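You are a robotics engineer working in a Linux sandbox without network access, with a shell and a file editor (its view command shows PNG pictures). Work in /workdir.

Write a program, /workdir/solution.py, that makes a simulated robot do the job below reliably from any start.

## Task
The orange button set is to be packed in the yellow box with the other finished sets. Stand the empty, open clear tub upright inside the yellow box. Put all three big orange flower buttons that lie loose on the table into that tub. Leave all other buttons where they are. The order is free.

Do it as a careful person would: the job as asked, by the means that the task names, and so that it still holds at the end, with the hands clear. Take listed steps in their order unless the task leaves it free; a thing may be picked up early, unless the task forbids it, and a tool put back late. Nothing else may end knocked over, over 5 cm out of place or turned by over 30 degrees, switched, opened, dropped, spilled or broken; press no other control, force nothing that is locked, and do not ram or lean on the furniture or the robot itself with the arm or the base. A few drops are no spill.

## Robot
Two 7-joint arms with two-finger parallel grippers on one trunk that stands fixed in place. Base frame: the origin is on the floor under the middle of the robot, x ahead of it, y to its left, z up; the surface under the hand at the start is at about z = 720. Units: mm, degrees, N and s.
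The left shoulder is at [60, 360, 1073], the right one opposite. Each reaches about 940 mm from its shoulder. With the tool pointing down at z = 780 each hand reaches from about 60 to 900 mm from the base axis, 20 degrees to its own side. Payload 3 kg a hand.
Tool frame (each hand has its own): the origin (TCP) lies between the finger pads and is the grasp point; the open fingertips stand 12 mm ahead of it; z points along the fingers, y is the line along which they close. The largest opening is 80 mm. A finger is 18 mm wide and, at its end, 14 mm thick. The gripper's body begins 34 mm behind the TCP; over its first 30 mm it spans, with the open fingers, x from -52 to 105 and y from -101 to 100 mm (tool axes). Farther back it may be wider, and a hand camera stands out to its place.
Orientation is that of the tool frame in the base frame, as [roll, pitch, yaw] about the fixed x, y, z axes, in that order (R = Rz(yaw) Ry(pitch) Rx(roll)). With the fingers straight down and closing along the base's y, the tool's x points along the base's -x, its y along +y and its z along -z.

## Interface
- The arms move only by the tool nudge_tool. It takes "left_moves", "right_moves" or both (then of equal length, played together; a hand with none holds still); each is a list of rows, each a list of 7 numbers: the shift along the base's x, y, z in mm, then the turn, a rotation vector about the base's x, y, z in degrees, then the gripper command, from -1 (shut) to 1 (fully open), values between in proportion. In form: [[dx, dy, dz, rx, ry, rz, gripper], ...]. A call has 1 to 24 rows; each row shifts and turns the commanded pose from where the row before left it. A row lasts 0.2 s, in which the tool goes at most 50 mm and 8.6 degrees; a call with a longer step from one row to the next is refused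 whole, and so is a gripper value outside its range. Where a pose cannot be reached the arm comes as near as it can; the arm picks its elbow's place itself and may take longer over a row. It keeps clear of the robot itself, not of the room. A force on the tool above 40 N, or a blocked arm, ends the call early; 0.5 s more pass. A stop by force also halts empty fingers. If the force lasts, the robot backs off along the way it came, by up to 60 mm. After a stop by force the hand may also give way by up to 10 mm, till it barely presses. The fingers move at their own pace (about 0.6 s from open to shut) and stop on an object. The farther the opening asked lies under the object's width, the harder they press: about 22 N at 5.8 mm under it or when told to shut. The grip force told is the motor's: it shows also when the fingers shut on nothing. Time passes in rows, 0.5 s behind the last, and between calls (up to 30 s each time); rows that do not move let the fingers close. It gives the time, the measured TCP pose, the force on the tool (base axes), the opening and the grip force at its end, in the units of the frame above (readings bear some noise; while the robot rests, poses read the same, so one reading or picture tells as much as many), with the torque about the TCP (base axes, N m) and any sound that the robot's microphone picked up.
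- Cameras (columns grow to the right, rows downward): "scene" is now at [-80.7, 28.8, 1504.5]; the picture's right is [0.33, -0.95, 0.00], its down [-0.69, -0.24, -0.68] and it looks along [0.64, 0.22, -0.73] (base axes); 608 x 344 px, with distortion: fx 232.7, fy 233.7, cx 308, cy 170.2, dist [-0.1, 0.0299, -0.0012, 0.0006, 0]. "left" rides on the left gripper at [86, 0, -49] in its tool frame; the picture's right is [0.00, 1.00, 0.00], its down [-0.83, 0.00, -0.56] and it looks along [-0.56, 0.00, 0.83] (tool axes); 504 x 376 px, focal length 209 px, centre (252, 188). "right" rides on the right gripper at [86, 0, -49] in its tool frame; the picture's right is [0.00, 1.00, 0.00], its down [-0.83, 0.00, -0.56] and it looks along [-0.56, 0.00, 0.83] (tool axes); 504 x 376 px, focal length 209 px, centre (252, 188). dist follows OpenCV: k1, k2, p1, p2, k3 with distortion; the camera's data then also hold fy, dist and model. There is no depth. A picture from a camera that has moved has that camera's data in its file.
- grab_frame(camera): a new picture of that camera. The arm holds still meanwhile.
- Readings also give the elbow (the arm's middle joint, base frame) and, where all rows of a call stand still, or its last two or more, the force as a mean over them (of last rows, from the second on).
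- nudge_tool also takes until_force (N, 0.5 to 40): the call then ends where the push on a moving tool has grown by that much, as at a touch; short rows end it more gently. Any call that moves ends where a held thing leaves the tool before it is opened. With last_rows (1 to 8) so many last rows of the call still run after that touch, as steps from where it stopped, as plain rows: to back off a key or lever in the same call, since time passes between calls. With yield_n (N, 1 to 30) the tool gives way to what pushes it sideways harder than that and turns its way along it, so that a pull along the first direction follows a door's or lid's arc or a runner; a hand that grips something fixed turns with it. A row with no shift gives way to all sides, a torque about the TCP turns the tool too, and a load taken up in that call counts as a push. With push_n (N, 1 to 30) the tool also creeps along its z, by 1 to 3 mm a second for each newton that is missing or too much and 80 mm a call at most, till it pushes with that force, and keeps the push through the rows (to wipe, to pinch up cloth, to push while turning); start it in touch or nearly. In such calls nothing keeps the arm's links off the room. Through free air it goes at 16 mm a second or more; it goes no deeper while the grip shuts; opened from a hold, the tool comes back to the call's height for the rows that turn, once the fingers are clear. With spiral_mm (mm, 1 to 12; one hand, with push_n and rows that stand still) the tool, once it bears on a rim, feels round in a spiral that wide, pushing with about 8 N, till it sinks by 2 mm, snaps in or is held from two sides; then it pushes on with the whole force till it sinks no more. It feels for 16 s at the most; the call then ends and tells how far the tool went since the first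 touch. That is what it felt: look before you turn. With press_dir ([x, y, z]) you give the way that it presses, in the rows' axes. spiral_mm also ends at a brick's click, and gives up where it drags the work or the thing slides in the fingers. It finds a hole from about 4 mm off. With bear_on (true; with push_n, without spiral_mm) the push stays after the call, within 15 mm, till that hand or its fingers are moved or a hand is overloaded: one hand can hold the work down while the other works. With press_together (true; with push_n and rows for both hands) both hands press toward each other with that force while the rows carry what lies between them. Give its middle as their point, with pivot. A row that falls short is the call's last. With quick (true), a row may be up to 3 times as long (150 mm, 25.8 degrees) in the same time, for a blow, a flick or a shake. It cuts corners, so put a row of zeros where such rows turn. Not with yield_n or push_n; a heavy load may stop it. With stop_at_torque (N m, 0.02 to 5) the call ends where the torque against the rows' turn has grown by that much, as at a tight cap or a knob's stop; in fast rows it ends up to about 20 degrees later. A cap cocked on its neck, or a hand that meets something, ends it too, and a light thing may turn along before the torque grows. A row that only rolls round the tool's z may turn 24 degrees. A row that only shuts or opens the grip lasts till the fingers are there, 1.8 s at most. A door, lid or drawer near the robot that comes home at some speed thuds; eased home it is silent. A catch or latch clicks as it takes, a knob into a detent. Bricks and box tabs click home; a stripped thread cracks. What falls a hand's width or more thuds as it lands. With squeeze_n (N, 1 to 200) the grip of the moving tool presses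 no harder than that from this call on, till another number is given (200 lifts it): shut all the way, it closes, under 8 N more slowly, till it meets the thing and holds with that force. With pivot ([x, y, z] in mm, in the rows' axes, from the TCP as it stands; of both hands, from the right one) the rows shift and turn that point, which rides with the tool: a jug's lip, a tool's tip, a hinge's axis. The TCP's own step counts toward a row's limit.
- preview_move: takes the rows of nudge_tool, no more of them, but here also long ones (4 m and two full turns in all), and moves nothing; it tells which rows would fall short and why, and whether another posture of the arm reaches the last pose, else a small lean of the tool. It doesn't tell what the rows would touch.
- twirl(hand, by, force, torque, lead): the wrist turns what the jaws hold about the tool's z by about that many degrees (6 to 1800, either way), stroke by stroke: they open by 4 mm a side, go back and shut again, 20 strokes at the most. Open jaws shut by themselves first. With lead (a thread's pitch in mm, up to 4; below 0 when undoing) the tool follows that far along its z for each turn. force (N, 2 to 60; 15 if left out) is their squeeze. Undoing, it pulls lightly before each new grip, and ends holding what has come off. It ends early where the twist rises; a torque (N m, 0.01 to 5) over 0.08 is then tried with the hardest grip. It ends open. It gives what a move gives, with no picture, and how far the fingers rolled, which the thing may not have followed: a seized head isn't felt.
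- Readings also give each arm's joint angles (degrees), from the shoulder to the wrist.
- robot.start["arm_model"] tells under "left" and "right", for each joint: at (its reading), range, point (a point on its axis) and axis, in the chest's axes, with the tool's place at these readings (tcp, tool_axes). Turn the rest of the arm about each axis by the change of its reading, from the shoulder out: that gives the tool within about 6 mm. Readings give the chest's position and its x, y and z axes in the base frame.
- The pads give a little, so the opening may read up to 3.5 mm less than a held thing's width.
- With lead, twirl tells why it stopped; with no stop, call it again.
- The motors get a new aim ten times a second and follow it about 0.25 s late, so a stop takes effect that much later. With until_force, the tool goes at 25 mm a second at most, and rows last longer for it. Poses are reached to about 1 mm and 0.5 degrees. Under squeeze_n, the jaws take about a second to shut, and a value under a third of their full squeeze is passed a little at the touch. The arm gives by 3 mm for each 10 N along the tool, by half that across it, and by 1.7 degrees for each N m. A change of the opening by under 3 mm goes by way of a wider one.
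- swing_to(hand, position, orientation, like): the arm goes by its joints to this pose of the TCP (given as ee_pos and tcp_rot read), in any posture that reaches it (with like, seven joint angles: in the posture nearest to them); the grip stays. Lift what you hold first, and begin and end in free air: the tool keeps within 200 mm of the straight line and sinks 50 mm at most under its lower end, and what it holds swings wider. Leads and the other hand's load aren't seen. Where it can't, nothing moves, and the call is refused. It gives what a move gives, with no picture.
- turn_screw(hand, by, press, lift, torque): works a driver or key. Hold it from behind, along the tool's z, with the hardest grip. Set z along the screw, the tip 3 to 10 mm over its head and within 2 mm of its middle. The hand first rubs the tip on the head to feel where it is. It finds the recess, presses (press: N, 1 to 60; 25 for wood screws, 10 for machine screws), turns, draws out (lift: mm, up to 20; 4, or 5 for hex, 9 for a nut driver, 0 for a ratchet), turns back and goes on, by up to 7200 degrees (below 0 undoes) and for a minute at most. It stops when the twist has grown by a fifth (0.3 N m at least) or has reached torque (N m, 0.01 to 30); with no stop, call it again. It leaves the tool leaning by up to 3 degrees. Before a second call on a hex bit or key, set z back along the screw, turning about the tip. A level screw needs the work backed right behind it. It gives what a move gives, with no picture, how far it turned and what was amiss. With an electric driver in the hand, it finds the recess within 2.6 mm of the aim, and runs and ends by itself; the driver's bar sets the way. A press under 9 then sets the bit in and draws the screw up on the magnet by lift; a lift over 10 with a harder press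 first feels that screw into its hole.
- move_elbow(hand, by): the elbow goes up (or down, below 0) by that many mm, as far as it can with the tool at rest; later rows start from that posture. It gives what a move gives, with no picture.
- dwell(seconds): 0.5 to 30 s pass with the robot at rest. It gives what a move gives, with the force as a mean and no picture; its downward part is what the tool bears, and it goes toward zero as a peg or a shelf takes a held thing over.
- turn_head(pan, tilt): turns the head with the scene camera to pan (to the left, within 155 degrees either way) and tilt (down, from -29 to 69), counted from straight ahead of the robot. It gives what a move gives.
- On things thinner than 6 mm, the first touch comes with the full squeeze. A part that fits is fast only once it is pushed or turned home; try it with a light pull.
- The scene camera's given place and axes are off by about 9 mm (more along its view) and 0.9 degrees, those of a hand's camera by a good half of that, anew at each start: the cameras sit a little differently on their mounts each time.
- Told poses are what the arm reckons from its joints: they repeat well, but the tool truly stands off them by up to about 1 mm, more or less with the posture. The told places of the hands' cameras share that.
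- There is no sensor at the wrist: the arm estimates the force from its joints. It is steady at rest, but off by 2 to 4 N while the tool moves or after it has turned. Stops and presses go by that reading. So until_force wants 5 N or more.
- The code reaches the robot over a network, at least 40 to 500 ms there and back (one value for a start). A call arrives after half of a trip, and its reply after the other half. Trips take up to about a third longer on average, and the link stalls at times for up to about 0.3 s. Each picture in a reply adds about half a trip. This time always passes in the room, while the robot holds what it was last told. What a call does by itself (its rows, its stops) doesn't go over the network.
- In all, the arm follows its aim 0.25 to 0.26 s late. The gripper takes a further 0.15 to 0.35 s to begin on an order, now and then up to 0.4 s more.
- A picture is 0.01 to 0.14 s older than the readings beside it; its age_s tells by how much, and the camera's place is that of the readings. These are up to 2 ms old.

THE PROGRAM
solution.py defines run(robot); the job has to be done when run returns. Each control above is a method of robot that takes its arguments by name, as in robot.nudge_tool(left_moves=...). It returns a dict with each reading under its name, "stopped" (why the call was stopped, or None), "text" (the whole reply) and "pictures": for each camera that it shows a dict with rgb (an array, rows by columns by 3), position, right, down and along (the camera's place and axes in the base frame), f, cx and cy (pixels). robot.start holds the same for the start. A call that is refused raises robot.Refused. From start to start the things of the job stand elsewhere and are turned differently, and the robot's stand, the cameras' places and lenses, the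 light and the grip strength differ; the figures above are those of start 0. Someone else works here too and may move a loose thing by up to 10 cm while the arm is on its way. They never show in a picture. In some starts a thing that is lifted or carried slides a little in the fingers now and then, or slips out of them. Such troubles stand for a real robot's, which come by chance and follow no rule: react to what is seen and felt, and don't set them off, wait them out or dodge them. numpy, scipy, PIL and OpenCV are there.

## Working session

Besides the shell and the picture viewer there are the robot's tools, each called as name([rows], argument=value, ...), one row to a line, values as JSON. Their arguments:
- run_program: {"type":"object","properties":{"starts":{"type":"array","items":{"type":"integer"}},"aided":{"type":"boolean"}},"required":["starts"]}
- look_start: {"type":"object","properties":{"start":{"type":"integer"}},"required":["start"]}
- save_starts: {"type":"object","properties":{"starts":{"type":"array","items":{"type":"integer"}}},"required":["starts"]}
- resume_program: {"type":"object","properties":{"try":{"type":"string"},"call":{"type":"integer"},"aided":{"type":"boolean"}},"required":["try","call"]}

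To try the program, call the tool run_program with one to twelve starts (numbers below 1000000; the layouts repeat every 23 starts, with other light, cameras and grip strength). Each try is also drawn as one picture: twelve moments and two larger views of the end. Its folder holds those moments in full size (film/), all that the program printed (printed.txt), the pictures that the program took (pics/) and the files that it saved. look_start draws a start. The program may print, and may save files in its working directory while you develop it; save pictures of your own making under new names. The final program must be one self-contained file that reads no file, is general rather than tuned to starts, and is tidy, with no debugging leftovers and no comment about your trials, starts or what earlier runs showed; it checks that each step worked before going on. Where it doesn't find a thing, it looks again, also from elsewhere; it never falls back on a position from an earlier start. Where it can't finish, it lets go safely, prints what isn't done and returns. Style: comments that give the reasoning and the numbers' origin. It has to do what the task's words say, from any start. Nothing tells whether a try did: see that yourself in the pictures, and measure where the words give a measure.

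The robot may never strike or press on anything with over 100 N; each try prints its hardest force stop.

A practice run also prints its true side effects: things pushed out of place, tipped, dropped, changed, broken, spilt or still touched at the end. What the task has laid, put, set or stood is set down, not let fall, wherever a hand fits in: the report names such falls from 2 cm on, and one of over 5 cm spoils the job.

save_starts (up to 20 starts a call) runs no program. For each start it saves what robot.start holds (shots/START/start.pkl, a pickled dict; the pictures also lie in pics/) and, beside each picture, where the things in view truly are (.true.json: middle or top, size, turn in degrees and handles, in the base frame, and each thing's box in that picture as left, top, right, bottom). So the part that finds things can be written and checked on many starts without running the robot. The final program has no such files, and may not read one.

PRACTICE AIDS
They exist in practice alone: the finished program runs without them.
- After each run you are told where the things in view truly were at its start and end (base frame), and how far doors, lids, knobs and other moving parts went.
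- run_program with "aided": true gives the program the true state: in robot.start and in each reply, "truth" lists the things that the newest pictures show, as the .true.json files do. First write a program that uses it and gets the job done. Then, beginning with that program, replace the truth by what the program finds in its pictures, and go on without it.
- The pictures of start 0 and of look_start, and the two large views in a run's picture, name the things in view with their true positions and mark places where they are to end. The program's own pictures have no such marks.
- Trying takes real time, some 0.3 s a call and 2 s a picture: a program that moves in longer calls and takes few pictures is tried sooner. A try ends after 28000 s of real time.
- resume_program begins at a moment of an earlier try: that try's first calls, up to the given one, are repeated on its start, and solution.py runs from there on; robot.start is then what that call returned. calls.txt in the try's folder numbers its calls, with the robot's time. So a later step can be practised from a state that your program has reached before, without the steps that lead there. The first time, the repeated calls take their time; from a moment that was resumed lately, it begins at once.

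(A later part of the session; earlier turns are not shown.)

```bash
cd /workdir; cat src/1_vision.py src/3_outline.py
```

```text
# ---------------------------------------------------------------- geometry

def unit(deg):
    """Level unit vector at this heading."""
    return np.array([np.cos(np.radians(deg)), np.sin(np.radians(deg)), 0.0])


def fold(deg, period=360.0):
    """The angle brought into -period/2 .. period/2."""
    return (deg + period / 2) % period - period / 2


@functools.lru_cache(maxsize=None)
def rounded_rect(length, width, radius, z, spacing=4.0):
    """Points and tangents round a level rounded rectangle whose length lies along x."""
    a, b = length / 2 - radius, width / 2 - radius
    corners = [(a, b), (-a, b), (-a, -b), (a, -b)]
    points, tangents = [], []
    for k, (cx, cy) in enumerate(corners):
        n = max(2, round(np.pi / 2 * radius / spacing))
        for t in 90 * k + 90 * (np.arange(n) + 0.5) / n:
            points.append([cx, cy, z] + radius * unit(t))
            tangents.append(unit(t + 90))
        side = np.array([*np.subtract(corners[(k + 1) % 4], (cx, cy)), 0.0])
        n = max(1, round(np.linalg.norm(side) / spacing))
        for s in (np.arange(n) + 0.5) / n:
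            points.append([cx, cy, z] + radius * unit(90 * k + 90) + s * side)
            tangents.append(unit(90 * k + 180))
    return np.array(points), np.array(tangents)


def outside_by(points, pose, shape, ring=0):
    """Level distance of points from a ring (the rim) of the shape at pose; below 0 inside it."""
    length, width, radius, _ = shape.rings[ring]
    d = np.asarray(points)[..., :2] - pose[:2]
    u = np.abs(d @ unit(pose[3])[:2]) - (length / 2 - radius)
    v = np.abs(d @ unit(pose[3] + 90)[:2]) - (width / 2 - radius)
    return np.hypot(np.maximum(u, 0), np.maximum(v, 0)) + np.minimum(np.maximum(u, v), 0) - radius


def thing_axes(poses):
    """Axes of a tub or box. Its pose: foot's middle x, y, z, heading of its length, pitch, roll."""
    return Rotation.from_euler("ZYX", np.asarray(poses)[..., 3:6], degrees=True).as_matrix()


def tilt_of(pose):
    return float(np.degrees(np.arccos(min(1.0, thing_axes(pose)[2, 2]))))


def frame(place, axes):
    return np.block([[axes, np.reshape(place, (3, 1))], [np.zeros(3), 1.0]])


def thing_frame(pose):
    return frame(pose[:3], thing_axes(pose))


def tool_frame(pose):
    """A tool's pose: the TCP's x, y, z, then the heading ahead of its camera, pitch and roll.

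    With no pitch and roll the fingers point straight down; pitch lifts the camera's side.
    """
    turn = Rotation.from_euler("ZYX", [-pose[3], pose[4], pose[5]], degrees=True).as_matrix()
    return frame(pose[:3], STRAIGHT_DOWN @ turn)


def carried(matrix, points):
    """Points given in a frame, in the base frame."""
    return np.asarray(points, float) @ matrix[:3, :3].T + matrix[:3, 3]


def raised(pose, height):
    return pose + np.array([0, 0, height, 0, 0, 0])


def block(*ranges):
    """Points at most 8 apart that fill a block with these x, y and z ranges."""
    axes = [np.linspace(low, high, 1 + int(np.ceil((high - low) / 8))) for low, high in ranges]
    return np.array(list(itertools.product(*axes)))


# ---------------------------------------------------------------- pictures

def blur(image, sigma):
    return cv2.GaussianBlur(image, (0, 0), sigma)


def edge_field(image, sigma, faintest):
    """Edge direction as a doubled-angle vector of length 0 (nothing) to 1 (a clear edge).

    The clear tub shows as faint light or dark lines, so neither an edge's sign nor its strength
    counts, once it stands out from the grain (twice the median) and from `faintest`. The lines are
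    2 to 3 pixels wide, and so outlast the smoothing that takes out most of the grain.
    """
    image = np.atleast_3d(blur(image, 1.15))
    gy, gx = np.gradient(image, axis=(0, 1))
    xx, yy, xy = (blur((a * b).mean(2), sigma) for a, b in ((gx, gx), (gy, gy), (gx, gy)))
    floor = max(2 * np.median(xx + yy), faintest ** 2)
    return np.dstack([xx - yy, 2 * xy]) / (xx + yy + floor)[..., None]


class View:
    """One picture of a hand camera. `mount` is that camera's shared correction (mm, degrees)."""

    def __init__(self, picture, mount, opening):
        self.mount = mount
        self.told_place = np.array(picture["position"], float)
        self.told_axes = np.array([picture["right"], picture["down"], picture["along"]], float).T
        self.f, self.centre = picture["f"], np.array([picture["cx"], picture["cy"]], float)
        rgb = np.asarray(picture["rgb"], np.float32)
        self.free = self._free_of_fingers(rgb.shape[:2], opening)
        # Table and floor are grey, so the brighter, nearly colourless pixels give the white point.
        pixels = rgb[self.free][::7]
        level = pixels.mean(1)
        grey = (np.ptp(pixels, axis=1) < 0.28 * level) & (level > np.percentile(level, 35))
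        self.rgb = rgb / np.median(pixels[grey] if grey.sum() > 200 else pixels, axis=0).clip(10)
        r, g, b = cv2.split(self.rgb)
        self.yellow = (np.minimum(r, g) - b) / (np.maximum(r, g) + 0.1)
        self._fields = {}
        self.spots = find_spots(self, BUTTON_Z)

    def _free_of_fingers(self, shape, opening):
        """Pixels that are sure not to show the hand itself, with 5 mm to spare for the mount."""
        own = np.zeros(shape, np.uint8)
        for side in (-1, 1):
            corners = [[x, side * (opening / 2 + y), z] for x in (-13, 13)
                       for y, z in ((-5, 16), (18, 16), (-5, -40), (36, -40))]
            q = (np.array(corners) - CAMERA_PLACE) @ CAMERA_AXES
            uv = self.centre + self.f * q[:, :2] / q[:, 2:]
            cv2.fillConvexPoly(own, cv2.convexHull(uv.astype(np.int32)), 1)
        own[-30:] = 1
        return own == 0

    def camera(self):
        turn = cv2.Rodrigues(np.radians(self.mount[3:]))[0]
        return self.told_place + self.told_axes @ self.mount[:3], self.told_axes @ turn

    def project(self, points):
        """Pixels of base-frame points; those behind the camera land far outside the picture."""
        place, axes = self.camera()
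        q = (np.asarray(points, float) - place) @ axes
        return self.centre + self.f * q[..., :2] / np.maximum(q[..., 2:], 1.0)

    def on_plane(self, pixels, z):
        place, axes = self.camera()
        q = (np.asarray(pixels, float) - self.centre) / self.f
        rays = q @ axes[:, :2].T + axes[:, 2]
        return place + rays * (z - place[2]) / np.minimum(rays[..., 2:], -1e-3)

    def placed_spots(self):
        return [(spot, self.on_plane(spot.pixel, BUTTON_Z)) for spot in self.spots]

    def sample(self, image, pixels):
        """The image at these pixels (rows x columns x 2); 0 outside the picture."""
        return cv2.remap(image, pixels.astype(np.float32), None, cv2.INTER_LINEAR)

    def sees(self, points):
        pixels = self.project(points)
        inside = self.sample(self.free.astype(np.float32), pixels.reshape(-1, *pixels.shape[-2:]))
        return inside.reshape(pixels.shape[:-1]) > 0.99

    def behind(self, points, pose, shape):
        """Whether the line of sight to the points passes through the tub or box at pose."""
        pixels = self.project(points)
        heights = pose[2] + np.linspace(0, shape.rings[0][3], 3)
        return np.any([outside_by(self.on_plane(pixels, z), pose, shape) < 3 for z in heights], axis=0)

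    def edges(self, shape, points, tangents, reach):
        """How well edges in the picture run along these tangents, -1 to 1; 0 where unseen.

        reach, in mm at the points, is how far off an edge may lie and still count.
        """
        distance = np.median(np.linalg.norm(points.reshape(-1, 3)[::11] - self.told_place, axis=1))
        sigma = max(0.7, 2 ** (round(2 * np.log2(reach * self.f / distance)) / 2))
        if (shape.yellow, sigma) not in self._fields:
            field = edge_field(self.yellow if shape.yellow else self.rgb, sigma, shape.faintest)
            self._fields[shape.yellow, sigma] = (field * self.free[..., None]).astype(np.float32)
        pixels = self.project(points)
        field = self.sample(self._fields[shape.yellow, sigma], pixels)
        dx, dy = np.moveaxis(self.project(points + tangents) - pixels, -1, 0)
        return (field[..., 0] * (dy * dy - dx * dx) - 2 * field[..., 1] * dx * dy) / (dx * dx + dy * dy + 1e-9)


def plane_grid(low, high, step, z):
    """Points of a level plane: rows run along x, columns along y."""
    x, y = np.meshgrid(np.arange(low[0], high[0], step), np.arange(low[1], high[1], step), indexing="ij")
    return np.dstack([x, y, np.full_like(x, z, dtype=float)])


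# ---------------------------------------------------------------- buttons

Spot = namedtuple("Spot", "pixel size orange crowd")


def find_spots(view, z):
    """Button-sized coloured spots, placed on the plane z.

    size is the diameter of a disc of the same area. crowd is the share of coloured or dark pixels
    13 to 28 mm from the middle: small for a loose button, large in a heap or in the yellow box.
    """
    r, g, b = cv2.split(view.rgb)
    redness = (r - np.minimum(g, b)) / (r + 0.15)
    seeds = (redness > 0.3) & (r - g > 0.3 * (r - b)) & (r > 0.3)
    seeds = cv2.morphologyEx(seeds.astype(np.uint8), cv2.MORPH_CLOSE, np.ones((3, 3), np.uint8))
    count, labels, stats, middles = cv2.connectedComponentsWithStats(seeds)
    spots = []
    for k in range(1, count):
        place = view.on_plane(middles[k], z)
        if stats[k, 4] < 5 or not (WORK_LOW < place[:2]).all() or not (place[:2] < WORK_HIGH).all():
            continue
        # Seen from above at 0.5 mm a cell, the spot keeps its true shape and size.
        grid = plane_grid(place - 30, place + 30, 0.5, z)
        pixels = view.project(grid)
        radius = np.linalg.norm(grid - place, axis=2)
        free = view.sample(view.free.astype(np.float32), pixels) > 0.99
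        if not free[radius < 11].all():
            continue
        patch = view.sample(view.rgb, pixels)
        red = patch[..., 0] - patch[..., 1:].min(2)
        # Half the peak is where a blurred edge truly lies; the hull fills in the glints.
        core = (red > 0.5 * np.percentile(red[radius < 6], 80)) & (radius < 13)
        if core.sum() < 20:
            continue
        hull = cv2.moments(cv2.convexHull(np.argwhere(core).astype(np.int32)))
        if hull["m00"] < 20:
            continue
        middle = grid[0, 0] + 0.5 * np.array([hull["m10"], hull["m01"], 0.0]) / hull["m00"]
        mean = patch[core].mean(0)
        hue = (mean[1] - mean[2]) / max(mean[0] - mean[2], 1e-3)
        ring = patch[(radius > 13) & (radius < 28) & free]
        colour = np.ptp(ring, axis=1) / (ring.max(1) + 0.15)
        crowd = float(np.mean((colour > 0.22) | (ring.max(1) < 0.4))) if len(ring) else 1.0
        # A button's saturation is about 0.75, that of a blot on printed cloth under 0.5. Through the
        # tub's wall a button pales as much, but then it has bare table round it.
        vivid = np.percentile((red / (patch[..., 0] + 0.15))[radius < 8], 90) > 0.55
        orange = ORANGE_HUE[0] < hue < ORANGE_HUE[1] and (vivid or crowd < 0.05)
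        spots.append(Spot(view.project(middle), np.sqrt(hull["m00"] / np.pi), orange, crowd))
    return spots


# ---------------------------------------------------------------- tub and box

Fit = namedtuple("Fit", "pose score")


def outline(shape, poses):
    """Points and tangents of the shape's rings at each of the poses."""
    points, tangents = map(np.vstack, zip(*(rounded_rect(*ring) for ring in shape.rings)))
    poses = np.atleast_2d(poses)
    axes = thing_axes(poses).transpose(0, 2, 1)
    return poses[:, None, :3] + points @ axes, tangents @ axes


def refine(shape, views, pose, free=(0, 1, 3), reaches=(4.0, 2.0, 1.0)):
    """Climb from pose to the best match, changing only the pose's free entries.

    The score is the mean edge match of the outline's visible part; it is 0 unless the views
    together show at least half of one outline.
    """
    pose = np.array(pose, float)
    # One degree moves the tub's ends by about one millimetre, so the steps are alike in both.
    moves = np.zeros((3 ** len(free), 6))
    moves[:, list(free)] = list(itertools.product((0, -1, 1), repeat=len(free)))
    moves = moves[np.count_nonzero(moves, axis=1) <= 3]
    for reach in reaches:
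        for step in (reach / 2, reach / 5):
            for _ in range(12):
                points, tangents = outline(shape, pose + step * moves)
                seen = [view.sees(points[0]) for view in views]
                if np.sum(seen) < points.shape[1] / 2:
                    return Fit(pose, 0.0)
                scores = sum(view.edges(shape, points, tangents, reach) @ part
                             for view, part in zip(views, seen) if part.any()) / np.sum(seen)
                best = int(np.argmax(scores))
                if best == 0:
                    break
                pose = pose + step * moves[best]
    return Fit(pose, float(scores[best]))


def search(shape, views, z, low, high, count=6, step=3.0):
    """The best matches of the shape, standing level with its foot at z, between low and high.

    The edges of all views are laid onto each ring's plane, where trying every place at one
    heading is a single correlation.
    """
    margin = shape.rings[0][0] / 2 + 15
    half = int(margin / step)
    layers = []
    for ring in shape.rings:
        grid = plane_grid(np.subtract(low, margin), np.add(high, margin), step, z + ring[3])
        # The matches along 0 and 45 degrees are the two parts of the doubled-angle vector.
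        parts = [sum(view.edges(shape, grid, unit(t), step) for view in views) for t in (0, 45)]
        seen = sum(view.sees(grid) for view in views)
        layers.append((rounded_rect(*ring), (np.dstack(parts) / np.maximum(seen, 1)[..., None]).astype(np.float32)))
    headings = np.arange(0.0, 180.0, 6.0)
    scores = np.zeros((len(headings), *grid.shape[:2]), np.float32)
    for score, heading in zip(scores, headings):
        axes = thing_axes([0, 0, 0, heading, 0, 0])
        for (points, tangents), layer in layers:
            i, j = np.round((points @ axes.T)[:, :2] / step).astype(int).T + half
            angle = 2 * np.arctan2(*(tangents @ axes.T)[:, 1::-1].T)
            for part, weights in enumerate((np.cos(angle), np.sin(angle))):
                kernel = np.zeros((2 * half + 1, 2 * half + 1), np.float32)
                np.add.at(kernel, (i, j), weights)
                score += cv2.filter2D(layer[..., part], -1, kernel, borderType=cv2.BORDER_CONSTANT)
    scores, grid = scores[:, half:-half, half:-half], grid[half:-half, half:-half]
    best, fits = scores.max(0), []
    for _ in range(count):
        i, j = np.unravel_index(np.argmax(best), best.shape)
        fits.append(refine(shape, views, [*grid[i, j, :2], z, headings[np.argmax(scores[:, i, j])], 0, 0]))
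        best[np.linalg.norm(grid - grid[i, j], axis=2) < 20] = -np.inf
    return sorted(fits, key=lambda fit: -fit.score)


def find_stock(views, box):
    """The tub of mixed buttons: the rim round the most speckled patch outside the box, or None."""
    grid = plane_grid(WORK_LOW, WORK_HIGH, 2.0, TABLE + 8)
    speckle = np.zeros(grid.shape[:2])
    for view in views:
        patch = view.sample(view.rgb, view.project(grid))
        # A heap varies by over a tenth of white from button to button nearly everywhere, while
        # a cloth's edge or a few loose buttons do so on a small share of the same area.
        varied = blur(np.abs(patch - blur(patch, 2.5)).max(2), 1.5) > 0.1
        speckle = np.maximum(speckle, blur(1.0 * (varied & view.sees(grid) & ~view.behind(grid, box, BOX)), 12))
    middle = grid[np.unravel_index(np.argmax(speckle), speckle.shape)][:2]
    if speckle.max() < 0.55:
        return None
    return search(STOCK, views, TABLE, middle - 40, middle + 40, count=2)[0].pose


def orange_on_floor(view, tub, margin=4.0):
    """Points of the tub's floor and a margin (its own frame, 0.5 apart), and which a button covers."""
    grid = plane_grid((-60, -45), (60, 45), 0.5, 4.0)
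    r, g, b = cv2.split(view.sample(view.rgb, view.project(carried(thing_frame(tub), grid))))
    floor = outside_by(grid, np.zeros(6), TUB, ring=1) < margin
    hue = (g - b) / np.maximum(r - b, 1e-3)
    red = (r - b) * (floor & (ORANGE_HUE[0] < hue) & (hue < ORANGE_HUE[1]))
    # What shines through the floor from the box is under half as saturated as a button (0.75).
    orange = ((red > 0.5 * np.percentile(red[floor], 99)) & (red > 0.35 * (r + 0.15))).astype(np.uint8)
    # Closing gaps of 5 mm fills in the glints and the thread holes.
    return grid, cv2.morphologyEx(orange, cv2.MORPH_CLOSE, cv2.getStructuringElement(cv2.MORPH_ELLIPSE, (11, 11)))


def count_buttons(views, tub, before):
    """How many big flowers are in the tub. It goes by area, as they may touch each other.

    One that leans on the wall shows only a part of its area, and so may one on the table just
    outside. Such parts count, from 0.15 up, only as far as they keep the count as it was before.
    """
    def areas(view, margin):
        covered = orange_on_floor(view, tub, margin)[1]
        contours = cv2.findContours(covered, cv2.RETR_EXTERNAL, cv2.CHAIN_APPROX_SIMPLE)[0]
        return np.array([0.25 * cv2.contourArea(contour) / BUTTON_AREA for contour in contours])

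    flat = np.round(areas(views[0], 4.0)).sum()
    with_leaning = max(np.ceil(areas(view, 15.0) - 0.15).sum() for view in views)
    return int(max(flat, min(before, with_leaning)))


def free_slot(view, tub):
    """The slot, in the tub's frame, where one more button would cover least of the others."""
    grid, orange = orange_on_floor(view, tub)
    # The tub looks the same both ways round, so the slots count both ways too. Under 5 square mm
    # (20 cells) is noise, and then their order decides.
    return min([*SLOTS[:2], *-SLOTS[:2], SLOTS[2], -SLOTS[2]],
               key=lambda slot: max(20, orange[np.linalg.norm((grid - slot)[..., :2], axis=2) < 11].sum()))


def high_side(views, box):
    """Towards which long wall the bags in the box are piled higher: 1 for the left one, else -1.

    The bags overlap like shingles and stand highest to the left of the line from the pink set at
    one end of the pile to the green set at the other.
    """
    inside = plane_grid((-80, -40), (80, 40), 2.0, PILE - TABLE - 5)
    slope = 0.0
    for view in views:
        points = carried(thing_frame(box), inside)
        r, g, _ = cv2.split(view.sample(view.rgb, view.project(points)))
        greenness = (g - r) / (g + r + 0.1)
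        slope += np.sum((greenness - np.median(greenness)) * inside[..., 0] * view.sees(points))
    return 1.0 if slope > 0 else -1.0


def clutter(views, place, radius):
    """Table points round place, and how much each differs from the bare table (0 to 1).

    Of the views that show most of that patch, the nearest is taken.
    """
    grid = plane_grid(place[:2] - radius, place[:2] + radius, 1.5, BUTTON_Z)
    view = max(views, key=lambda v: v.sees(grid).mean() - np.linalg.norm(v.told_place - place) / 2000)
    patch, seen = view.sample(view.rgb, view.project(grid)), view.sees(grid)
    if not seen.any():
        return grid, np.ones(seen.shape)
    odd = np.abs(patch - np.median(patch[seen], axis=0)).max(2)
    return grid, np.where(seen, np.clip((odd - 0.02) / 0.25, 0, 1), 0.1)
```

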